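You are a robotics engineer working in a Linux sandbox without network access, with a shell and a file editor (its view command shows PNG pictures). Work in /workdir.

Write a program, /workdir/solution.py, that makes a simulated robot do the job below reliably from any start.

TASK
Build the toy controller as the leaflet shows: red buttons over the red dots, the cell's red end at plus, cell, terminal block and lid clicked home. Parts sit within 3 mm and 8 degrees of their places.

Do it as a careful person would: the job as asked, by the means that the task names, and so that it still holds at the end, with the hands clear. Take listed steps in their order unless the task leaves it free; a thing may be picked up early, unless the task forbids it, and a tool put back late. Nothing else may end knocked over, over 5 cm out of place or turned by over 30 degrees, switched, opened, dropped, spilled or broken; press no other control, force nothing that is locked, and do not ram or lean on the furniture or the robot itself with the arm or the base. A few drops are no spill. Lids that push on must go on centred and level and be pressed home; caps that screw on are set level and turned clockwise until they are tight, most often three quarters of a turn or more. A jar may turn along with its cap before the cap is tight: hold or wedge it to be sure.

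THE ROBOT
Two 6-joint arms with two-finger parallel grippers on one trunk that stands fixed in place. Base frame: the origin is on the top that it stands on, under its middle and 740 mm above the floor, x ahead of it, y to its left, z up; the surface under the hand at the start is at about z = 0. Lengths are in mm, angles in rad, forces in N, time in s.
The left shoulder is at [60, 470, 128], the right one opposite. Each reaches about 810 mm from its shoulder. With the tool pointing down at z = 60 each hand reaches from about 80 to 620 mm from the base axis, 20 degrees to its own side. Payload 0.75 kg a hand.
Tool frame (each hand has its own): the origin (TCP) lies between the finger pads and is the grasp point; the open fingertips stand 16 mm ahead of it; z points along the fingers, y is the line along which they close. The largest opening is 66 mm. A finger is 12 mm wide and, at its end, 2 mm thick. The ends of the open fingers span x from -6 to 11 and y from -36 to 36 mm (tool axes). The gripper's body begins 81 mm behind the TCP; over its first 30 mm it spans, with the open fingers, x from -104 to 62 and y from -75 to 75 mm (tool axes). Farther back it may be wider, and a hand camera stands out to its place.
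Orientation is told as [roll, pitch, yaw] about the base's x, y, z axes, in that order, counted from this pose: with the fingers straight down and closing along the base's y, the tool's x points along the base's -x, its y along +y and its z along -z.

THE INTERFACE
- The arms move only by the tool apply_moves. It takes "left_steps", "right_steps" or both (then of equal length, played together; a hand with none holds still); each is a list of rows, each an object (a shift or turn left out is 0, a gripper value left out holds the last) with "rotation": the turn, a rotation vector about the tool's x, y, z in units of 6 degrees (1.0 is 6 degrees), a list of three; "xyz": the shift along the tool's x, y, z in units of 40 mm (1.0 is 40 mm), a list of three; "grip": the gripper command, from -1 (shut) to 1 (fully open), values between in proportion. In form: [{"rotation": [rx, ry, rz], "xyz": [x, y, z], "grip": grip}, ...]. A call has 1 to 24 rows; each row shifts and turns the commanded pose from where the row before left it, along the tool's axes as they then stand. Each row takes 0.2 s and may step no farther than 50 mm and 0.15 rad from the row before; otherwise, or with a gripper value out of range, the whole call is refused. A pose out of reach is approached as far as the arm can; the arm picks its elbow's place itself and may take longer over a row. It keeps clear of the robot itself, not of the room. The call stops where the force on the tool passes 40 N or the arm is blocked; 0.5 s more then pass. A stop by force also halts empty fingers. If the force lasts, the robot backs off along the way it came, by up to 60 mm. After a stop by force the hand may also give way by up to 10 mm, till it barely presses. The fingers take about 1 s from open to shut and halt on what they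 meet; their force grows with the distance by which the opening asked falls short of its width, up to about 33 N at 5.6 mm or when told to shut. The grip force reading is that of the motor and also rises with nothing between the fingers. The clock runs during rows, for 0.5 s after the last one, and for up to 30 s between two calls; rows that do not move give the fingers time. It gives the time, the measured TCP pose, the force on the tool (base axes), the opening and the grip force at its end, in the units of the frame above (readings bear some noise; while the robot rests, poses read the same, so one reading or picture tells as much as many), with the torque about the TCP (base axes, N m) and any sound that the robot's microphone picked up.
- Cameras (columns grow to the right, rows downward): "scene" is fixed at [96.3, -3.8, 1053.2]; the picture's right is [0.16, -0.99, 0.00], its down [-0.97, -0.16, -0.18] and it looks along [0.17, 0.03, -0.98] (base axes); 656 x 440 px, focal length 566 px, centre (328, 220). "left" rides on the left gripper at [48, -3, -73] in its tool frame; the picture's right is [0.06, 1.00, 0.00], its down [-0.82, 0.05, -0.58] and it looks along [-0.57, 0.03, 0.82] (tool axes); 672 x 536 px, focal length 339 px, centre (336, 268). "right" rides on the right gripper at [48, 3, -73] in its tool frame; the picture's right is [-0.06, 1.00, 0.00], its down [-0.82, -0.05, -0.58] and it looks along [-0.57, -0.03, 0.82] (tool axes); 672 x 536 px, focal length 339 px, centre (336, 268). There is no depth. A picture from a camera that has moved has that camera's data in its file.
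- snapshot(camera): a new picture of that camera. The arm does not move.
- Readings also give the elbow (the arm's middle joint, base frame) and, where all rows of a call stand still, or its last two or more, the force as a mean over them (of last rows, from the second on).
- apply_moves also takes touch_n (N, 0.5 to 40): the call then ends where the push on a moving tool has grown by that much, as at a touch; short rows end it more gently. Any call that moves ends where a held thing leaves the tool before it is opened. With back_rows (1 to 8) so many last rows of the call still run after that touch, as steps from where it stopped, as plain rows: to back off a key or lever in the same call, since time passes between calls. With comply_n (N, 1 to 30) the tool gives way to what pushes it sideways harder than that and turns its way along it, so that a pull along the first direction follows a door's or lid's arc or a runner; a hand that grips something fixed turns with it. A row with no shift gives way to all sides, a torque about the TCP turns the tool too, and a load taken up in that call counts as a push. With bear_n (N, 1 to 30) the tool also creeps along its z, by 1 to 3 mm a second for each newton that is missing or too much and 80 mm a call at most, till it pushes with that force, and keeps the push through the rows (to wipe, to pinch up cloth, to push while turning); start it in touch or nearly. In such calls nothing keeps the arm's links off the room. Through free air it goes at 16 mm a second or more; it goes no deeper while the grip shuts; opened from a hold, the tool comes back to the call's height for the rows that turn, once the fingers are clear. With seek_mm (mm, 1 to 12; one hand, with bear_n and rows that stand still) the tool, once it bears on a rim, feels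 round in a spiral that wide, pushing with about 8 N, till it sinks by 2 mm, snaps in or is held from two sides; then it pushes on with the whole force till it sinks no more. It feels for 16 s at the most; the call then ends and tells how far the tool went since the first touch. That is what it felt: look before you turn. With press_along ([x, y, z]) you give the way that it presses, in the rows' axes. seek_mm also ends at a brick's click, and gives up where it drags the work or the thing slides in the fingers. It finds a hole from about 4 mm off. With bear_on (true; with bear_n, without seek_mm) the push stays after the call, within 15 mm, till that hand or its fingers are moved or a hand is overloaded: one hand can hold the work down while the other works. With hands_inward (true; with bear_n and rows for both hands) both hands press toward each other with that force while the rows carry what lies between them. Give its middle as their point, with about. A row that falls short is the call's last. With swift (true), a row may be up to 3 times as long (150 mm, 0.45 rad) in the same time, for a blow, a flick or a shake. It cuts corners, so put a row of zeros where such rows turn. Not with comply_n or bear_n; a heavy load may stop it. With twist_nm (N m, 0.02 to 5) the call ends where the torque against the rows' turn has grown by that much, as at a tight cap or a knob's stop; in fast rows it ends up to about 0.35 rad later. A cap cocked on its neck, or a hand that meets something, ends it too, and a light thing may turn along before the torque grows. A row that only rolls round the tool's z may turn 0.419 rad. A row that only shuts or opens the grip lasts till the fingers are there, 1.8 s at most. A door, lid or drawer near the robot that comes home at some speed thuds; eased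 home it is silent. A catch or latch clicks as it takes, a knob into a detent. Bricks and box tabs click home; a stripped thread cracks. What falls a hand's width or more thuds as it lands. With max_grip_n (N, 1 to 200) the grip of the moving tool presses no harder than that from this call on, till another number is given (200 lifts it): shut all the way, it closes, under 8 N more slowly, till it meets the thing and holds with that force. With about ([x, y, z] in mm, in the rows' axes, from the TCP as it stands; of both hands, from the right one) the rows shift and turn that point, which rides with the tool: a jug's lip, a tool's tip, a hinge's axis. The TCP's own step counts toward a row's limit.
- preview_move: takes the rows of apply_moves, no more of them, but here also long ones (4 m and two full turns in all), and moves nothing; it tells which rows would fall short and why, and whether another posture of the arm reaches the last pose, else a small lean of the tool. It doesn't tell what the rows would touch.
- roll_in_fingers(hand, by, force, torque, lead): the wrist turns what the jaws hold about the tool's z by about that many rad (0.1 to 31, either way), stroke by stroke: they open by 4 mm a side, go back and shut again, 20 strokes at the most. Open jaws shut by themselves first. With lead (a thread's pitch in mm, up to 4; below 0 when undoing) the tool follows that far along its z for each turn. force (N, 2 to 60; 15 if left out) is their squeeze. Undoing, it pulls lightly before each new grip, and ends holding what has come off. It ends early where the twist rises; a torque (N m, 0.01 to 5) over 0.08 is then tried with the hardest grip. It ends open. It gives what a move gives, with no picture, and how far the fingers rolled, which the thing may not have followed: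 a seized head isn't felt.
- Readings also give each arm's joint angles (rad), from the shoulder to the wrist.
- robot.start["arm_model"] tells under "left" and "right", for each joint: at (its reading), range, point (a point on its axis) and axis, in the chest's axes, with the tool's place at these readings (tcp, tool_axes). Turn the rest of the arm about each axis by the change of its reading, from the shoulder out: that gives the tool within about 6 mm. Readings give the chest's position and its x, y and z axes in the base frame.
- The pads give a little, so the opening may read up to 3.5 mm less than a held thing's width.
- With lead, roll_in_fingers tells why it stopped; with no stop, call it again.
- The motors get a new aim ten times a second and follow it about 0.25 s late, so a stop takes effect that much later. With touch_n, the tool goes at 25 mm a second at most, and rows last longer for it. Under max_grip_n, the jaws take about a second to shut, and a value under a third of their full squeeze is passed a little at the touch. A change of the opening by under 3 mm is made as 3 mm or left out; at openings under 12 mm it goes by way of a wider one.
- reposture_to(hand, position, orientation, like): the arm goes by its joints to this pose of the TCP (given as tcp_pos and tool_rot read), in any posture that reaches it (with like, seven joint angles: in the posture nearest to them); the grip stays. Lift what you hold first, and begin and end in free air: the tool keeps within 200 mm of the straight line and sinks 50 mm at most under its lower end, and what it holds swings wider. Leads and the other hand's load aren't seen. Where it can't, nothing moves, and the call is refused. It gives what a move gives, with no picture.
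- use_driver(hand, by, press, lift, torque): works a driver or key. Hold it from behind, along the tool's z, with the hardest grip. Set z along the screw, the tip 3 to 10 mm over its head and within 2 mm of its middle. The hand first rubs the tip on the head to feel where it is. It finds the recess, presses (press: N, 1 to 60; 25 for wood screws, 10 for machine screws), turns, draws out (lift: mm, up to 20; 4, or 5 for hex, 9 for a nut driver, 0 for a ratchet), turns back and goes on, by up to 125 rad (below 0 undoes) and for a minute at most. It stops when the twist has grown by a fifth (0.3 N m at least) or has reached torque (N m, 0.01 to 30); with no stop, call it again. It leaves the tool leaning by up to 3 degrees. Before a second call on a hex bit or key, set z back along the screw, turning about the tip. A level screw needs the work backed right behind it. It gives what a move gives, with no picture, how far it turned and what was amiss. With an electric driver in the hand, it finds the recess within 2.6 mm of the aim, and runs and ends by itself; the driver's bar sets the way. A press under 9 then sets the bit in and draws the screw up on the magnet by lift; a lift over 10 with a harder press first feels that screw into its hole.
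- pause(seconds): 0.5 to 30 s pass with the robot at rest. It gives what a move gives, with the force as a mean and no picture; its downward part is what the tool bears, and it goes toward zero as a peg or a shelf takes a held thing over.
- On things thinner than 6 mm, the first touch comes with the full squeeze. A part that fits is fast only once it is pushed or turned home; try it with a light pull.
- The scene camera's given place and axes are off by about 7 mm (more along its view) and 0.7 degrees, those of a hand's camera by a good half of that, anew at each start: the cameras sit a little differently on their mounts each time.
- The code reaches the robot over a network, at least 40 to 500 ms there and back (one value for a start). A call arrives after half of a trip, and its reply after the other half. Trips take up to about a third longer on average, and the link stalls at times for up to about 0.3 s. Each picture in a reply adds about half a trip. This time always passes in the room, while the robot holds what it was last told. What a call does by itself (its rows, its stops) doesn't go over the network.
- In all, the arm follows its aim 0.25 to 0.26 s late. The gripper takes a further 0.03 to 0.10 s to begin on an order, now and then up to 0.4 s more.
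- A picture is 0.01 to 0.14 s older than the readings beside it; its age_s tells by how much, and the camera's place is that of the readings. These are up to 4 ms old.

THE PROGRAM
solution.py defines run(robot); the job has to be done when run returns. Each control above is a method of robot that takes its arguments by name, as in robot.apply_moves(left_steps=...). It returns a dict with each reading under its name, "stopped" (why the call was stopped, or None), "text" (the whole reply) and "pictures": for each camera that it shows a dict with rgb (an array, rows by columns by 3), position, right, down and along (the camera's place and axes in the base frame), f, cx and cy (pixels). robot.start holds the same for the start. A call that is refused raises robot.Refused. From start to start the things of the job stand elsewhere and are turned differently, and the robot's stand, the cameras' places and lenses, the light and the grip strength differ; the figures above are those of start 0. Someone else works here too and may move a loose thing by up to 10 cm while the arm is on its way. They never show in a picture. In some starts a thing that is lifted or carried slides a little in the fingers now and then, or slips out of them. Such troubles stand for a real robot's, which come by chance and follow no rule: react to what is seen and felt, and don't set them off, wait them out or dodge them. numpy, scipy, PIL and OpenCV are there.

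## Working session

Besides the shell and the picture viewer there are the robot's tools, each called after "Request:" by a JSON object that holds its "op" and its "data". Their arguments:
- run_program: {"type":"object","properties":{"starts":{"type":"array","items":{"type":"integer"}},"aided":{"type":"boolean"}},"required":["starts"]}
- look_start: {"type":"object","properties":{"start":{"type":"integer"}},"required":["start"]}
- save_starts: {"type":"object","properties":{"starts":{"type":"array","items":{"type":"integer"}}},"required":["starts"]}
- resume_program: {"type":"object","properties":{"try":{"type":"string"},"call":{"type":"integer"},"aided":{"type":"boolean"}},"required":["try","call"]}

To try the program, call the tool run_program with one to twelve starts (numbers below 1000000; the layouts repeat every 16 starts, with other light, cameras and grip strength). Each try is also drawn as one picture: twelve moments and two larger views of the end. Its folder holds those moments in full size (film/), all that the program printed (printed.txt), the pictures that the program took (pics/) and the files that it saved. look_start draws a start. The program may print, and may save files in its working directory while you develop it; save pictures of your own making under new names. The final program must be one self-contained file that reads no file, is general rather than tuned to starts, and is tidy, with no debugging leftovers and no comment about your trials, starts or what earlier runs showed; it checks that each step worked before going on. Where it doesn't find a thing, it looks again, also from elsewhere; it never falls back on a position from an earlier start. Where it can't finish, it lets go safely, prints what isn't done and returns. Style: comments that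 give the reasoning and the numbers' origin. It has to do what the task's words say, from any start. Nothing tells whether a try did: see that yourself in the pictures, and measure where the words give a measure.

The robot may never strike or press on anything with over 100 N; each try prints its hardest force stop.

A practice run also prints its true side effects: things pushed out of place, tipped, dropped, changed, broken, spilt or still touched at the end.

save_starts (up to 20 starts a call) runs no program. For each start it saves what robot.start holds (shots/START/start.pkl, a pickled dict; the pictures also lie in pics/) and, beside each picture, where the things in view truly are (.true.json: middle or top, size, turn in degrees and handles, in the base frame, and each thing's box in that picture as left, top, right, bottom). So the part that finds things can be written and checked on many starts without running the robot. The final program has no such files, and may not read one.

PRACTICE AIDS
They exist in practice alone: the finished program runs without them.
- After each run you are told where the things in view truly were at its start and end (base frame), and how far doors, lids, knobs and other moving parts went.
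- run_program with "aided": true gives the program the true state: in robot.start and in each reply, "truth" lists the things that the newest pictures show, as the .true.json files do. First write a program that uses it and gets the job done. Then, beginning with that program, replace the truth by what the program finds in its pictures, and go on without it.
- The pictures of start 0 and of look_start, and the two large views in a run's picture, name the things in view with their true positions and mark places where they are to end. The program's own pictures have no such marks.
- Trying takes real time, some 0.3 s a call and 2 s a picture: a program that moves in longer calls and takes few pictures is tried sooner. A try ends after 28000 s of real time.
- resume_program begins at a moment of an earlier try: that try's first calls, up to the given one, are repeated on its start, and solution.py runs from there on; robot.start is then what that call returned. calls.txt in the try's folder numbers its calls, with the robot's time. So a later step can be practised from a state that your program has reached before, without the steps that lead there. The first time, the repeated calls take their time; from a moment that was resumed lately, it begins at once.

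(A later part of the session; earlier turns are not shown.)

```bash
cd /workdir && ls -la . src dev && wc -l src/*.py && cat build.py
```

```text
.:
total 54096
drwxr-xr-x 10 agent agent     4096 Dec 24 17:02 .
drwxr-xr-x 22 root  root      4096 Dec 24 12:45 ..
-rw-r--r--  1 agent agent    16703 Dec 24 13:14 D_left.pkl
-rw-r--r--  1 agent agent     5106 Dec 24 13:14 D_right.pkl
-rw-r--r--  1 agent agent 42152197 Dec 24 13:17 V0.pkl
-rw-r--r--  1 agent agent      457 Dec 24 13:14 X.pkl
-rw-r--r--  1 agent agent     1299 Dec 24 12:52 base_x.py
-rw-r--r--  1 agent agent      287 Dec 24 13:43 build.py
-rw-r--r--  1 agent agent 12515226 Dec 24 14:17 colours.pkl
drwxr-xr-x  2 agent agent     4096 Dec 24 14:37 dev
-rw-r--r--  1 agent agent     5079 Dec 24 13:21 dims.py
-rw-r--r--  1 agent agent     3506 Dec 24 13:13 grid.py
-rw-r--r--  1 agent agent     2152 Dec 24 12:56 kin.py
-rw-r--r--  1 agent agent     1403 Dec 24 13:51 lib0.py
-rwxr-xr-x  1 agent agent      171 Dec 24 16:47 lk.sh
-rw-r--r--  1 agent agent      620 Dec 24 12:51 mont.py
-rw-r--r--  1 agent agent      959 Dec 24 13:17 ortho.py
drwxr-xr-x  2 agent agent     4096 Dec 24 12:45 pics
-rw-r--r--  1 agent agent     6114 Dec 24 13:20 rc.py
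drwxr-xr-x 33 agent agent     4096 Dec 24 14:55 runs
drwxr-xr-x 18 agent agent     4096 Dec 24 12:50 shots
-rwxr-xr-x  1 agent agent      151 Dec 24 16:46 show.sh
-rw-r--r--  1 agent agent      852 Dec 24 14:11 slib.py
-rw-r--r--  1 agent agent    95217 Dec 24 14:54 solution.py
drwxr-xr-x  2 agent agent     4096 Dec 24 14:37 src
drwxr-xr-x  2 agent agent     4096 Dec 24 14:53 src_ctx3
drwxr-xr-x  3 agent agent     4096 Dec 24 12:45 start0
-rw-r--r--  1 agent agent   352604 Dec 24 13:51 steps.pkl
-rw-r--r--  1 agent agent     1182 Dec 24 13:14 t1.py
-rw-r--r--  1 agent agent      524 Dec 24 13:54 t10.py
-rw-r--r--  1 agent agent      401 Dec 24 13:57 t11.py
-rw-r--r--  1 agent agent      403 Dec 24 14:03 t12.py
-rw-r--r--  1 agent agent      768 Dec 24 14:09 t13.py
-rw-r--r--  1 agent agent      828 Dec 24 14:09 t14.py
-rw-r--r--  1 agent agent      745 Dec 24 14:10 t15.py
-rw-r--r--  1 agent agent     1228 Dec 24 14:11 t16.py
-rw-r--r--  1 agent agent     1984 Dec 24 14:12 t17.py
-rw-r--r--  1 agent agent     2562 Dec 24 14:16 t18.py
-rw-r--r--  1 agent agent     1691 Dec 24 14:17 t19.py
-rw-r--r--  1 agent agent     1434 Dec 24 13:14 t2.py
-rw-r--r--  1 agent agent     1919 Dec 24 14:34 t20.py
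-rw-r--r--  1 agent agent     1006 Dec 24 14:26 t21.py
-rw-r--r--  1 agent agent     1993 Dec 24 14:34 t22.py
-rw-r--r--  1 agent agent     1805 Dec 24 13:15 t3.py
-rw-r--r--  1 agent agent     1029 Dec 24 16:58 t30.py
-rw-r--r--  1 agent agent      382 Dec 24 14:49 t31.py
-rw-r--r--  1 agent agent     1106 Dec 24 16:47 t32.py
-rw-r--r--  1 agent agent      738 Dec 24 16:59 t33.py
-rw-r--r--  1 agent agent     1973 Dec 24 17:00 t34.py
-rw-r--r--  1 agent agent     1239 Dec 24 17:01 t35.py
-rw-r--r--  1 agent agent     1248 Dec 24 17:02 t36.py
-rw-r--r--  1 agent agent     1727 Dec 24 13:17 t4.py
-rw-r--r--  1 agent agent      865 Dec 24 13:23 t5.py
-rw-r--r--  1 agent agent     1561 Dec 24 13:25 t6.out
-rw-r--r--  1 agent agent      415 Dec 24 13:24 t6.py
-rw-r--r--  1 agent agent      934 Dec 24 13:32 t7.py
-rw-r--r--  1 agent agent     1823 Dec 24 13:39 t8.py
-rw-r--r--  1 agent agent     1428 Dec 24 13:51 t9.py
drwxr-xr-x  2 agent agent     4096 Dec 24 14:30 v
-rw-r--r--  1 agent agent     2451 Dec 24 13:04 xlib.py

dev:
total 32
drwxr-xr-x  2 agent agent 4096 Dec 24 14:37 .
drwxr-xr-x 10 agent agent 4096 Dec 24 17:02 ..
-rw-r--r--  1 agent agent 1717 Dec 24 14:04 creep.py
-rw-r--r--  1 agent agent  523 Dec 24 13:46 logger.py
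-rw-r--r--  1 agent agent 1389 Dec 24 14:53 run.py
-rw-r--r--  1 agent agent  116 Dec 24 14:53 short.py
-rw-r--r--  1 agent agent 5559 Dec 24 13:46 survey.py

src:
total 112
drwxr-xr-x  2 agent agent  4096 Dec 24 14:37 .
drwxr-xr-x 10 agent agent  4096 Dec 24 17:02 ..
-rw-r--r--  1 agent agent  4745 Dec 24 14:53 a_geometry.py
-rw-r--r--  1 agent agent  7401 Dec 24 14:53 b_shapes.py
-rw-r--r--  1 agent agent 15985 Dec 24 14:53 c_render.py
-rw-r--r--  1 agent agent  6163 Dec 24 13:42 d_calibration.py
-rw-r--r--  1 agent agent 19588 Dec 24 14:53 e_scene.py
-rw-r--r--  1 agent agent  8039 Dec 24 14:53 f_arm.py
-rw-r--r--  1 agent agent  9961 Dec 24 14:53 g_plan.py
-rw-r--r--  1 agent agent 21301 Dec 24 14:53 h_job.py
  130 src/a_geometry.py
  172 src/b_shapes.py
  304 src/c_render.py
  124 src/d_calibration.py
  369 src/e_scene.py
  159 src/f_arm.py
  172 src/g_plan.py
  398 src/h_job.py
 1828 total
import sys,glob
parts=sorted(glob.glob('/workdir/src/[a-y]_*.py'))
text=''.join(open(p).read() for p in parts)
for extra in sys.argv[1:]: text+='\n\n'+open(extra).read()
open('/workdir/solution.py','w').write(text)
compile(text,'solution.py','exec');print(len(text.split('\n')),'lines')
```

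```bash
cd /workdir && cat src/a_geometry.py src/b_shapes.py src/c_render.py
```

```text
"""Builds the toy controller: cell, terminal block, eight switches, lid, eight key pads.

Everything is reckoned in the frame of the mat: origin on the table under the middle of the
controller's housing, X to the robot's right, Y away from it, Z up; mm and rad.
"""
import copy
import functools
import itertools

import cv2
import numpy as np
from scipy.spatial import ConvexHull
from scipy.spatial.transform import Rotation


# ----------------------------------------------------------------------------- poses

def rot(vector):
    return Rotation.from_rotvec(vector).as_matrix()


def rotvec(matrix):
    return Rotation.from_matrix(matrix).as_rotvec()


def rx(a):
    c, s = np.cos(a), np.sin(a)
    return np.array([[1, 0, 0], [0, c, -s], [0, s, c]])


def ry(a):
    c, s = np.cos(a), np.sin(a)
    return np.array([[c, 0, s], [0, 1, 0], [-s, 0, c]])


def rz(a):
    c, s = np.cos(a), np.sin(a)
    return np.array([[c, -s, 0], [s, c, 0], [0, 0, 1]])


def pose(place=(0, 0, 0), axes=np.eye(3)):
    result = np.eye(4)
    result[:3, :3], result[:3, 3] = axes, place
    return result


def inverse(T):
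    return pose(-T[:3, :3].T @ T[:3, 3], T[:3, :3].T)


def apply(T, points):
    return np.asarray(points) @ T[:3, :3].T + T[:3, 3]


def shifted(T, by):
    return pose(T[:3, 3] + by, T[:3, :3])


def nudged(T, step):
    """T moved by step[:3] and turned about its own origin by step[3:], in the outer axes."""
    return pose(T[:3, 3] + step[:3], rot(step[3:]) @ T[:3, :3])


def difference(a, b):
    """The step that nudges b onto a."""
    return np.r_[a[:3, 3] - b[:3, 3], rotvec(a[:3, :3] @ b[:3, :3].T)]


def norm(vector, axis=-1):
    return np.linalg.norm(vector, axis=axis)


def unit(vector):
    return vector / norm(vector)[..., None]


UP = np.array([0, 0, 1.0])
DEG = np.pi / 180


# ----------------------------------------------------------------------------- the arms' build

# Shoulders, link lengths and joint ranges are those of robot.start["arm_model"]. The left arm
# counts its three roll joints the other way round; here both are counted like the right one.
SHOULDER = {"left": np.array([60, 470, 128.0]), "right": np.array([60, -470, 128.0])}
JOINT_SIGN = {"left": np.array([-1, 1, 1, -1, 1, -1]), "right": np.ones(6)}
UPPER_ARM, FOREARM, HAND = np.array([59.55, 0, 300]), 300.0, 199.8
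# The elbow is straight at 0.2 rad and the wrist at 0; both are kept bent. The waist stops short of
# the camera post between the shoulders.
JOINT_LOW = np.array([-1.5, -1.75, 0.42, -3.0, 0.15, -3.0])
JOINT_HIGH = np.array([1.5, 1.17, 3.05, 3.0, 2.14, 3.0])
FINGERS_DOWN = np.diag([-1.0, 1, -1])


def chain(side, q):
    """The tool's pose in the robot's frame, with each joint's axis and a point on it."""
    shoulder, waist = SHOULDER[side], rz(q[0])
    upper = waist @ ry(q[1])
    elbow, fore = shoulder + upper @ UPPER_ARM, upper @ ry(q[2])
    wrist, rolled = elbow + FOREARM * fore[:, 2], fore @ rz(q[3])
    tool = rolled @ ry(q[4]) @ rz(q[5])
    axes = np.array([UP, waist[:, 1], waist[:, 1], fore[:, 2], rolled[:, 1], tool[:, 2]])
    return pose(wrist + HAND * tool[:, 2], tool), axes, np.array([shoulder] * 2 + [elbow] + [wrist] * 3)


def solve_joints(side, T):
    """Elbow-up joint angles for tool poses (..., 4, 4) in the robot's frame; NaN out of reach."""
    x, y, z = np.moveaxis(T[..., :3, 3] - HAND * T[..., :3, 2] - SHOULDER[side], -1, 0)
    waist, out = np.arctan2(y, x), np.hypot(x, y)
    upper, crank = norm(UPPER_ARM), np.arctan2(UPPER_ARM[0], UPPER_ARM[2])
    cosine = (out ** 2 + z ** 2 - upper ** 2 - FOREARM ** 2) / (2 * upper * FOREARM)
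    bend = np.arccos(np.where(abs(cosine) <= 1, cosine, np.nan))
    lift = np.arctan2(out, z) - np.arctan2(FOREARM * np.sin(bend), upper + FOREARM * np.cos(bend))
    cw, sw, ce, se = np.cos(waist), np.sin(waist), np.cos(lift + bend), np.sin(lift + bend)
    fore = np.stack([np.stack([cw * ce, sw * ce, -se], -1), np.stack([-sw, cw, 0 * cw], -1),
                     np.stack([cw * se, sw * se, ce], -1)], -2)
    M = fore @ T[..., :3, :3]
    return np.stack([waist, lift - crank, bend + crank, np.arctan2(M[..., 1, 2], M[..., 0, 2]),
                     np.arccos(np.clip(M[..., 2, 2], -1, 1)), np.arctan2(M[..., 2, 1], -M[..., 2, 0])], -1)


def joint_loads(side, q):
    """Rough torque of the arm's own weight on each joint (N m), for links of 0.8, 0.7 and 0.9 kg."""
    tool, axes, at = chain(side, q)
    loads = np.zeros(6)
    for middle, mass, n in (((at[1] + at[2]) / 2, 0.8, 2), ((at[2] + at[3]) / 2, 0.7, 3),
                            (at[3] + 90 * tool[:3, 2], 0.9, 6)):
        lever = (middle - at[:n]) / 1000
        loads[:n] += 9.81 * mass * (axes[:n, 1] * lever[:, 0] - axes[:n, 0] * lever[:, 1])
    return loads


# ----------------------------------------------------------------------------- shapes
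# A shape is a list of flat faces (corners, outward normal, material). All sizes below were
# measured by matching renderings to hand-camera pictures, with the mat's grid as the scale.

def span(half, middle=0):
    return middle - half, middle + half


def hull(material, points):
    points, faces = np.array(points, float), []
    for plane in np.unique(ConvexHull(points).equations.round(5) + 0.0, axis=0):
        corners = points[abs(points @ plane[:3] + plane[3]) < 5e-3]
        spokes = corners - corners.mean(0)
        order = np.argsort(np.arctan2(spokes @ np.cross(plane[:3], spokes[0]), spokes @ spokes[0]))
        faces.append((corners[order], plane[:3], material))
    return faces


def block(material, xs, ys, zs):
    return hull(material, list(itertools.product(xs, ys, zs)))


def ring(middle, radius, axis, n):
    t = np.arange(n) * 2 * np.pi / n
    return np.array(middle) + np.roll(np.c_[0 * t, radius * np.cos(t), radius * np.sin(t)], axis, 1)


def rod(material, middle, radius, axis, ends, n=20):
    return hull(material, np.vstack([ring(middle + np.eye(3)[axis] * end, radius, axis, n) for end in ends]))


def spot(material, middle, radius, axis, sign=1, n=10):
    """A round mark on a face whose normal is +-axis."""
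    return [(ring(middle, radius, axis, n)[::sign], sign * np.eye(3)[axis], material)]


def moved(faces, T):
    return [(apply(T, corners), T[:3, :3] @ normal, material) for corners, normal, material in faces]


def socket(half_x, half_y, wall, bottom, top, lead, drop):
    """Four wooden walls round an opening, whose mouth widens by `lead` over its last `drop` mm."""
    faces = []
    for k in range(4):
        along, inner = (half_x + wall, half_y) if k % 2 == 0 else (half_y + wall, half_x)
        section = [(inner, bottom), (inner + wall, bottom), (inner + wall, top), (inner + lead, top),
                   (inner, top - drop)]
        side = hull("wood", [(x, y, z) for x in span(along) for y, z in section])
        faces += moved(side, pose(axes=rz(k * np.pi / 2)))
    return faces


class Model:
    """A shape made ready for rendering. Faces of one material and direction share one shade."""

    def __init__(self, faces):
        most = max(len(face[0]) for face in faces)
        self.faces = faces
        self.corners = np.array([np.vstack([c] + [c[-1:]] * (most - len(c))) for c, _, _ in faces])
        self.points = np.unique(self.corners.reshape(-1, 3).round(2), axis=0)
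        self.normals = np.array([normal for _, normal, _ in faces])
        self.offsets = (self.normals * self.corners[:, 0]).sum(1)
        keys = [(material, *np.round(normal * 2.2).astype(int)) for _, normal, material in faces]
        shades = list(dict.fromkeys(keys))
        self.shade = np.array([shades.index(key) + 1 for key in keys])
        self.materials = [None] + [key[0] for key in shades]


MAT_TOP, FLOOR, POCKET_TOP, WALL_TOP = 11.0, 14.0, 20.0, 38.0
MAT_X, MAT_Y = span(340), (-80, 220)
GRID_PITCH = 20.0
# The eight arms of the two crosses, left cross first; each frame's x points away from its cross.
ARMS_OF_CROSSES = [pose([x, 0, 0], rz(k * np.pi / 2)) for x in (-58, 58) for k in range(4)]
DOTS = np.array([apply(arm, [30, 0, FLOOR]) for arm in ARMS_OF_CROSSES])
STANDS = [pose([165 + 45 * k, y, 0]) for y in (-15, 55) for k in range(4)]


def housing_faces():
    faces = moved(socket(11.25, 5.8, 2.15, FLOOR, 19, 1, 1.6), pose([0, 24, 0]))
    for arm, dot in zip(ARMS_OF_CROSSES, DOTS):
        faces += moved(socket(14.25, 5.25, 2.15, FLOOR, POCKET_TOP, 1, 1.6), arm @ pose([23, 0, 0]))
        faces += spot("red", dot + 0.3 * UP, 3.05, 2, n=16)
    for s, colour in ((-1, "black"), (1, "red")):
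        faces += block("wood", span(27.8), span(1, -24 + 8.4 * s), (FLOOR, 21))
        faces += block(colour, (28.4 * s, 37.7 * s), span(6.9, -24), (FLOOR, 24.8))
        contact = [(25.8, FLOOR), (28.4, FLOOR), (28.4, 24.8), (26.6, 24.8), (25.8, 23.6)]
        faces += hull("metal", [(s * x, y, z) for y in span(6.9, -24) for x, z in contact])
    for xs, ys in ((span(3.5, 33.2), span(1, -24)), (span(1, 33.2), span(3.5, -24)),
                   (span(3.3, -33.2), span(1.6, -21.6))):
        faces += block("white", xs, ys, (24, 25))
    return faces


def stand_faces():
    return socket(5.55, 2.6, 4, MAT_TOP, 20.5, 0.9, 1.6)


def mat_faces():
    """The mat with what is fixed to it: pad stands, the cell's rest, the stops round the housing."""
    faces = [(corners, normal, None if normal[2] > 0.5 else material)
             for corners, normal, material in block("wood", MAT_X, MAT_Y, (0, MAT_TOP))]
    for stand in STANDS:
        faces += moved(stand_faces(), stand)
    for s in (-1, 1):
        faces += block("wood", span(20, -255), span(1.6, 165 + 7.5 * s), (MAT_TOP, 14))
        for t in (-1, 1):
            faces += block("wood", (86 * s, 110.5 * s), (48.3 * t, 56.5 * t), (MAT_TOP, 20))
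            faces += block("wood", (102.3 * s, 110.5 * s), (34 * t, 56.5 * t), (MAT_TOP, 20))
    return faces


def shell_faces():
    """The housing's see-through floor and walls."""
    return block(None, span(102), span(48), (MAT_TOP, FLOOR)) + socket(99, 45, 3, MAT_TOP, WALL_TOP, 0, 1)


# Each part's frame is in the middle of its body, z up and x along its length as it is fitted.
def switch_faces():
    faces = block("black", span(13.9), span(4.85), span(7.9))
    faces += block("red", span(2.45, 7), span(2.2), (7, 10.5))
    for x in (-5, 1.5, 8):
        faces += block("metal", span(1.7, x), span(5.15), (-7.5, -3.6))
    for s in (-1, 1):
        faces += spot("brass", (11, 4.9 * s, 5), 1.6, 1, s) + spot("brass", (-11, 4.9 * s, -5), 1.6, 1, s)
    return faces


def terminal_faces():
    """Screws on top; the wire holes face -y, toward the wires in the housing."""
    faces = block("green", span(10.9), span(5.4), span(7.4))
    for x in (-7.5, -2.5, 2.5, 7.5):
        faces += block("steel", span(1.55, x), (-5.6, -5), (-2.2, 2))
        faces += spot("steel", (x, 0, 7.5), 2.1, 2)
    return faces


def pad_faces():
    return block("wood", span(11), span(6.5), span(4)) + block("wood", span(5), span(2), (-16, -3))


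def cell_faces():
    faces = rod("blue", (0, 0, 0), 7.05, 0, (-24.7, 14.8)) + rod("red", (0, 0, 0), 7.05, 0, (14.8, 24.7))
    return faces + spot("metal", (-24.9, 0, 0), 5.6, 0, -1, 16)


def lid_faces():
    """The knob and the collars of the slots; the plate is see-through. z = 0 is the plate's top."""
    faces = rod("white", (0, 0, 0), 10.9, 2, (0, 14.5), 24)
    for arm in ARMS_OF_CROSSES:
        faces += moved(socket(2.33, 5.35, 2.15, 0, 2.2, 1.2, 1.6), arm @ pose([30, 0, 0]))
    return faces


def finger_section(z):
    """(least x, greatest x, thickness) of a finger at the tool's z: it widens behind its tip."""
    back = TIP - z
    return -1.5 - 0.18 * back, 8.5 + 0.26 * back, 2 + 0.3 * back


def finger_faces(opening, length):
    faces = []
    for s in (-1, 1):
        sections = [(z, *finger_section(z)) for z in (TIP, TIP - length)]
        faces += hull("black", [(x, s * (opening / 2 + t), z) for z, x0, x1, thick in sections
                                for x in (x0, x1) for t in (0, thick)])
    return faces


TIP, TIP_MIDDLE, WIDE_OPEN = 15.8, 3.5, 66.0
HOUSING, FIXTURES = Model(housing_faces()), Model(housing_faces() + mat_faces())


# ----------------------------------------------------------------------------- pictures and rendering

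FOCAL, CENTRE, SIZE = 339.0, np.array([336.0, 268.0]), (672, 536)     # the hand cameras' lens


MAT_COLOUR = np.array([70, 85, 100], np.float32)      # pictures are balanced to give the mat this colour


class View:
    """A hand picture in balanced colours, with the camera's pose and the pixels that can be trusted."""

    def __init__(self, camera, rgb, usable):
        self.camera, self.rgb, self.usable = camera, rgb, usable

    def likeness(self):
        """For each material, how much each pixel looks like it (-1 to 1), by its log colour ratios."""
        light = np.log(blur(self.rgb, 0.7) + 6)
        level, a, b = light[..., 1], light[..., 0] - light[..., 1], light[..., 2] - light[..., 1]

        def all_of(*terms):
            return np.clip(np.min(terms, 0), -1, 1)

        # The mat lies at (a, b) = (-0.17, 0.15), the table at (0.05, -0.05), black plastic between.
        sheen = all_of((0.065 - np.hypot(a + 0.045, b - 0.055)) / 0.025, (4.75 - level) / 0.15)
        green = all_of((-0.38 - a) / 0.12, (-0.08 - b) / 0.1)
        bright = np.clip((level - 4.7) / 0.4, 0, 1)
        red = all_of((a - 0.4) / 0.2, (b + 0.3) / 0.1)
        halo = all_of(np.zeros_like(a), grow(red > 0, 3) - 1.0, -red)       # round a button, red bleeds into black
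        return {"red": red, "blue": all_of((b - 0.33) / 0.1),
                "green": green, "steel": -green,
                "wood": all_of((0.07 * bright - 0.11 - b) / 0.04, (b + 0.45) / 0.05, (0.13 - abs(a - 0.01)) / 0.04),
                "black": np.max([sheen, halo, all_of((3.7 - level) / 0.35, (0.3 - abs(a)) / 0.1)], 0),
                "white": all_of((level - 4.95) / 0.1, (0.1 - abs(a)) / 0.03, (0.1 - abs(b - 0.04)) / 0.03),
                "cloth": all_of((-0.42 - b) / 0.1, (a + 0.2) / 0.1)}

    def fixtures(self):
        """Shades and 1/depth of the mat and all that is fixed to it."""
        return render(FIXTURES, inverse(self.camera))

    def shows(self, points):
        """Which of these points lie in the trusted part of the picture, not behind something fixed."""
        pixels, depths = project(self.camera, points), apply(inverse(self.camera), points)[..., 2]
        u, v = np.moveaxis(np.clip(pixels, 0, np.array(SIZE) - 1).astype(int), -1, 0)
        inside = ((pixels > 2) & (pixels < np.array(SIZE) - 2)).all(-1)
        return inside & self.usable[v, u] & (self.fixtures[1][v, u] * (depths - 3) < 1)

    def without(self, *things):
        """The same view, not trusted where these (model, pose) pairs stand in it."""
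        usable = self.usable
        for model, where in things:
            usable = usable & ~grow(silhouette(model, where, self.camera), 2)
        view = copy.copy(self)
        view.usable = usable
        return view


def blur(image, sigma):
    return cv2.GaussianBlur(image, (0, 0), sigma, borderType=cv2.BORDER_REPLICATE) if sigma else image


def grow(mask, by):
    return cv2.dilate(mask.astype(np.uint8), np.ones((2 * by + 1,) * 2, np.uint8)) > 0


def rays(pixels):
    return np.c_[(np.asarray(pixels) - CENTRE) / FOCAL, np.ones(len(pixels))]


def project(camera, points):
    local = apply(inverse(camera), points)
    return local[..., :2] / np.maximum(local[..., 2:], 1e-3) * FOCAL + CENTRE


def on_plane(camera, pixels, height):
    """Where these pixels' rays meet a level plane (very far off for rays that don't go down)."""
    directions = rays(pixels) @ camera[:3, :3].T
    return camera[:3, 3] + directions * ((height - camera[2, 3]) / np.minimum(directions[:, 2:], -1e-3))


def render(model, M, window=(0, 0, *SIZE), scale=1.0):
    """Shade number and 1/depth over a window of the picture, for the model at M in the camera's frame."""
    x0, y0, x1, y1 = window
    X, Y = ((((np.arange(round((b - a) * scale)) + 0.5) / scale + a - c) / FOCAL).astype(np.float32)
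            for a, b, c in ((x0, x1, CENTRE[0]), (y0, y1, CENTRE[1])))
    shades, nearness = np.zeros((len(Y), len(X)), np.uint8), np.zeros((len(Y), len(X)), np.float32)
    corners, normals = apply(M, model.corners), model.normals @ M[:3, :3].T
    offsets = model.offsets + normals @ M[:3, 3]
    front = np.nonzero((offsets < -1e-3) & (corners[..., 2].min(1) > 3))[0]
    corners, planes = corners[front], (normals[front] / offsets[front, None]).astype(np.float32)
    flat = corners[..., :2] / corners[..., 2:]
    columns = np.searchsorted(X, [flat[..., 0].min(1), flat[..., 0].max(1)])
    rows = np.searchsorted(Y, [flat[..., 1].min(1), flat[..., 1].max(1)])
    # Each edge bounds its face from the left or from the right; `cuts` is where, row by row.
    edges = np.cross(np.roll(corners, -1, 1), corners)
    slope = np.where(abs(edges[..., :1]) < 1e-6, 1e-6, edges[..., :1])
    cuts = -(edges[..., 1:2] * Y + edges[..., 2:] + 1e-3) / slope
    lefts, rights = np.where(slope > 0, cuts, -9).max(1), np.where(slope < 0, cuts, 9).min(1)
    for i in np.nonzero((columns[1] > columns[0]) & (rows[1] > rows[0]))[0]:
        u, v = slice(*columns[:, i]), slice(*rows[:, i])
        near = planes[i, 0] * X[u] + (planes[i, 1] * Y[v, None] + planes[i, 2])
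        seen = (X[u] >= lefts[i, v, None]) & (X[u] <= rights[i, v, None]) & (near > nearness[v, u])
        np.copyto(nearness[v, u], near, where=seen)
        shades[v, u][seen] = model.shade[front[i]]
    return shades, nearness


def silhouette(model, where, camera):
    return render(model, inverse(camera) @ where)[0] > 0


def window_round(camera, points, margin):
    local = apply(inverse(camera), points)
    pixels = project(camera, points)[local[:, 2] > 3]
    if not len(pixels):
        return None
    low, high = np.maximum(pixels.min(0) - margin, 0), np.minimum(pixels.max(0) + margin, SIZE)
    return (*low.astype(int), *high.astype(int)) if (high - low).min() > margin + 2 else None


def crop(image, window):
    return image[window[1]:window[3], window[0]:window[2]]


def imitate(model, where, view, soften):
    """Paints the model as the view's camera would see it, to be compared with the real picture.

    Nothing is assumed about the light: each shade gets the colour that suits the picture best, and
    the background is carried in from round the outline. Both pictures are blurred by `soften`.
    """
    window = window_round(view.camera, apply(where, model.points), 8 + 3 * soften)
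    if window is None:
        return None
    shades, nearness = render(model, inverse(view.camera) @ where, window, 3)
    nearness = nearness[1::3, 1::3]
    hidden = (nearness > 0) & (crop(view.fixtures[1], window) * (1 - 3 * nearness) > nearness)
    real, usable = crop(view.rgb, window), crop(view.usable, window) & ~hidden
    present = np.nonzero(np.bincount(shades.ravel())[1:])[0] + 1
    if not len(present):
        return None
    sigma = np.hypot(0.7, soften)       # 0.7 px is the cameras' own blur
    cover = [cv2.resize((shades == k).view(np.uint8) * np.uint8(255), real.shape[1::-1],
                        interpolation=cv2.INTER_AREA).astype(np.float32) / 255 for k in present]
    outside = ((blur(sum(cover), 0.6 * sigma + 0.4) < 0.03) & usable).astype(np.float32)
    cover = np.stack([blur(c, sigma) for c in cover], -1)
    solid = cover.sum(-1)
    used = (solid > 0.02) & (blur(usable.astype(np.float32), sigma) > 0.97)
    if used.sum() < 30:
        return None
    known = np.dstack([real * outside[..., None], outside])
    known = blur(known, 2.5) + 0.02 * cv2.blur(known, (25, 25))
    background = known[..., :3] / (known[..., 3:] + 1e-9)
    behind = (1 - solid)[..., None] * background
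    real = blur(real, soften)
    A, wanted, weight = cover[used], (real - behind)[used], np.ones(used.sum(), np.float32)
    for _ in range(2):
        weighted = A * weight[:, None]
        colours = np.linalg.solve(weighted.T @ A + 0.3 * np.eye(len(present)),
                                  weighted.T @ wanted + 0.3 * wanted.sum(0) / A.sum()).astype(np.float32)
        misfit = ((wanted - A @ colours) ** 2).sum(1)
        weight = 1 / (1 + misfit / (4 * np.median(misfit) + 1))
    # The facets that stand for a round side have no edges in the real picture.
    materials = np.array(model.materials)[present]
    smooth = np.max([cover[..., materials == material].sum(-1) for material in ("blue", "red", "white")], 0) > 0.97
    return dict(real=real, painted=cover @ colours + behind, background=background, used=used, window=window,
                nearness=nearness, smooth=smooth)


def pull_of_view(model, where, view, soften):
    """Normal equations for the nudge of the model that makes its painting more like the picture."""
    shown = imitate(model, where, view, soften)
    if shown is None:
        return np.zeros((6, 6)), np.zeros(6)
    reach = 2 * int(2 * np.hypot(1, soften)) + 1
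    nearness = cv2.dilate(shown["nearness"], np.ones((reach, reach), np.uint8))
    gx, gy = (cv2.Sobel(shown["painted"], -1, a, 1 - a, ksize=1) / 2 for a in (1, 0))
    contrast = (gx * gx + gy * gy).sum(-1)
    edge = shown["used"] & ~shown["smooth"] & (nearness > 0) & (contrast > 0.5)
    if edge.sum() < 10:
        return np.zeros((6, 6)), np.zeros(6)
    ray = rays(np.argwhere(edge)[:, ::-1] + 0.5 + shown["window"][:2])
    near, axes = nearness[edge][:, None], view.camera[:3, :3]
    lever = apply(view.camera, ray / near) - where[:3, 3]
    J = 0
    for k, gradient in enumerate((gx, gy)):
        flow = (axes[:, k] - ray[:, k:k + 1] * axes[:, 2]) * FOCAL * near
        J = J - gradient[edge][..., None] * np.c_[flow, np.cross(lever, flow)][:, None]
    error = (shown["real"] - shown["painted"])[edge]
    misfit = (error ** 2).sum(1)
    # Glare, shadows and stray things count little; neighbouring pixels are not independent.
    weight = 1 / (np.median(misfit) + 0.05 * contrast[edge] + 2 + misfit / 3) / (6 + 6 * soften ** 2)
    J = J.reshape(-1, 6)
    weighted = J.T * np.repeat(weight, 3)
    return weighted @ J, weighted @ error.ravel()


def fit(model, where, views, doubt, softens=(2, 2, 1, 1, 0, 0), axes=np.eye(3)):
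    """Refines a model's pose on the views. `doubt` is how far it may shift and turn along these axes."""
    expected, both = where, np.kron(np.eye(2), axes)
    prior = both / np.array(doubt, float) ** 2 @ both.T
    for soften in softens:
        H, g = prior.copy(), prior @ difference(expected, where)
        for view in views:
            more_H, more_g = pull_of_view(model, where, view, soften)
            H, g = H + more_H, g + more_g
        # The colours adapt to a misplaced model and so damp each step; 1.25 makes up for it.
        where = nudged(where, 1.25 * np.linalg.solve(H, g))
    return where


# ----------------------------------------------------------------------------- the mat's grid

def line_points(rgb, where):
    """Sub-pixel points on thin bright lines, with the lines' normals."""
    light = blur(np.log(rgb.sum(2) + 18), 1.3)
    gx, gy = cv2.Sobel(light, -1, 1, 0, ksize=1) / 2, cv2.Sobel(light, -1, 0, 1, ksize=1) / 2
    xx, yy = cv2.Sobel(light, -1, 2, 0, ksize=1), cv2.Sobel(light, -1, 0, 2, ksize=1)
    xy = cv2.Sobel(gx, -1, 0, 1, ksize=1) / 2
    strength = np.maximum(np.hypot((xx - yy) / 2, xy) - (xx + yy) / 2, 0)
    angle = np.arctan2(blur(-2 * xy * strength, 3), blur((yy - xx) * strength, 3)) / 2
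    nx, ny = np.cos(angle), np.sin(angle)
    curve = xx * nx * nx + 2 * xy * nx * ny + yy * ny * ny
    peak = -(gx * nx + gy * ny) / np.minimum(curve, -1e-6)
    found = (curve < -0.007) & (abs(peak) < 0.55) & where
    _, labels, stats, _ = cv2.connectedComponentsWithStats(found.view(np.uint8))
    found &= stats[labels, cv2.CC_STAT_AREA] >= 12
    normals = np.c_[nx[found], ny[found]]
    return np.argwhere(found)[:, ::-1] + 0.5 + peak[found][:, None] * normals, normals


def settle_on_grid(camera, ray, family, widths):
    """Moves the camera till the rays meet the nearest grid lines. Gives pose, misses (px), information."""
    across, n = np.eye(3)[family], np.arange(len(ray))
    for width in widths:
        direction = ray @ camera[:3, :3].T
        depth = (MAT_TOP - camera[2, 3]) / direction[:, 2]
        lever = direction * depth[:, None]
        miss = (lever[n, family] + camera[family, 3] + GRID_PITCH / 2) % GRID_PITCH - GRID_PITCH / 2
        slope = across - np.outer(direction[n, family] / direction[:, 2], UP)
        to_pixels = FOCAL / depth / norm((slope @ camera[:3, :3])[:, :2])
        J, miss = np.c_[slope, np.cross(lever, slope)] * to_pixels[:, None], miss * to_pixels
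        weighted = J.T / (1 + (miss / width) ** 2) ** 2
        H = weighted @ J + np.diag([0.1] * 3 + [1e3] * 3)
        camera = nudged(camera, -np.linalg.solve(H, weighted @ miss))
    return camera, miss, H


def grid_guesses(camera, ray, planes):
    """Camera poses that suit the grid, for a reading that may be several degrees off."""
    for lean in itertools.product(np.arange(-3, 4) * 0.03, repeat=2):
        axes = rot([*lean, 0]) @ camera[:3, :3]
        normal = planes @ axes.T
        axes = rz(-np.angle(np.exp(4j * np.arctan2(normal[:, 1], normal[:, 0])).sum()) / 4) @ axes
        normal, direction = planes @ axes.T, ray @ axes.T
        family = (abs(normal[:, 1]) > abs(normal[:, 0])).astype(int)
        # At the right height the lines of each family fall in step with the grid's pitch.
        heights = (camera[2, 3] - MAT_TOP) * np.exp(np.linspace(-0.15, 0.15, 31))
        turns = np.outer(heights, direction[np.arange(len(ray)), family] / -direction[:, 2]) / GRID_PITCH
        sums = np.array([np.exp(2j * np.pi * turns[:, family == k]).sum(1) for k in (0, 1)])
        best = np.argmax(abs(sums).sum(0))
        place = -np.angle(sums[:, best]) / (2 * np.pi) * GRID_PITCH
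        place += np.round((camera[:2, 3] - place) / GRID_PITCH) * GRID_PITCH
        yield abs(sums[:, best]).sum(), pose([*place, heights[best] + MAT_TOP], axes)


def camera_from_grid(rgb, on_mat, camera, rough):
    """The camera's true pose (but for whole squares) and its covariance, or None."""
    pixels, normals = line_points(rgb, on_mat)
    near = norm(on_plane(camera, pixels, MAT_TOP) - camera[:3, 3]) < 2.5 * (camera[2, 3] - MAT_TOP)
    ray, normals = rays(pixels[near]), normals[near]
    if len(ray) < 200:
        return None
    planes = np.cross(ray, np.c_[-normals[:, 1], normals[:, 0], np.zeros(len(ray))])
    guesses = [camera]
    if rough:
        few = slice(None, None, len(ray) // 300 + 1)
        guesses = [g for _, g in sorted(grid_guesses(camera, ray[few], planes[few]), key=lambda g: -g[0])[:4]]
    results = []
    for guess in guesses:
        normal = planes @ guess[:3, :3].T
        family = (abs(normal[:, 1]) > abs(normal[:, 0])).astype(int)
        results.append(settle_on_grid(guess, ray, family, (8, 5, 3, 2, 1, 0.7, 0.5, 0.5)))
    camera, miss, H = max(results, key=lambda result: (abs(result[1]) < 0.8).sum())
    if (abs(miss) < 0.8).mean() < 0.8:
        return None
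    # Points along one line share their errors, so each counts as good to 1.5 px only.
    return camera, np.linalg.inv(H) * 1.5 ** 2


def bare_mat(rgb, usable, camera, slack):
    """Pixels that show the blue mat: the bluest wide stretch where the mat should be."""
    coarse = np.argwhere(np.ones((SIZE[1] // 4, SIZE[0] // 4)))[:, ::-1] * 4 + 2
    x, y, _ = on_plane(camera, coarse, MAT_TOP).T
    inside = (abs(x) < MAT_X[1] + slack) & (y > MAT_Y[0] - slack) & (y < MAT_Y[1] + slack)
    inside = np.kron(inside.reshape(SIZE[1] // 4, -1), np.ones((4, 4), bool)) & usable
    light = np.log(blur(rgb, 2) + 4)
    blue, green = light[..., 2] - light[..., 0], light[..., 2] - light[..., 1]
    if inside.sum() < 3000:
        return np.zeros_like(usable)
    bluest = inside & (blue + green > np.percentile((blue + green)[inside], 80))
    return inside & (abs(blue - np.median(blue[bluest])) < 0.14) & (abs(green - np.median(green[bluest])) < 0.08)
```

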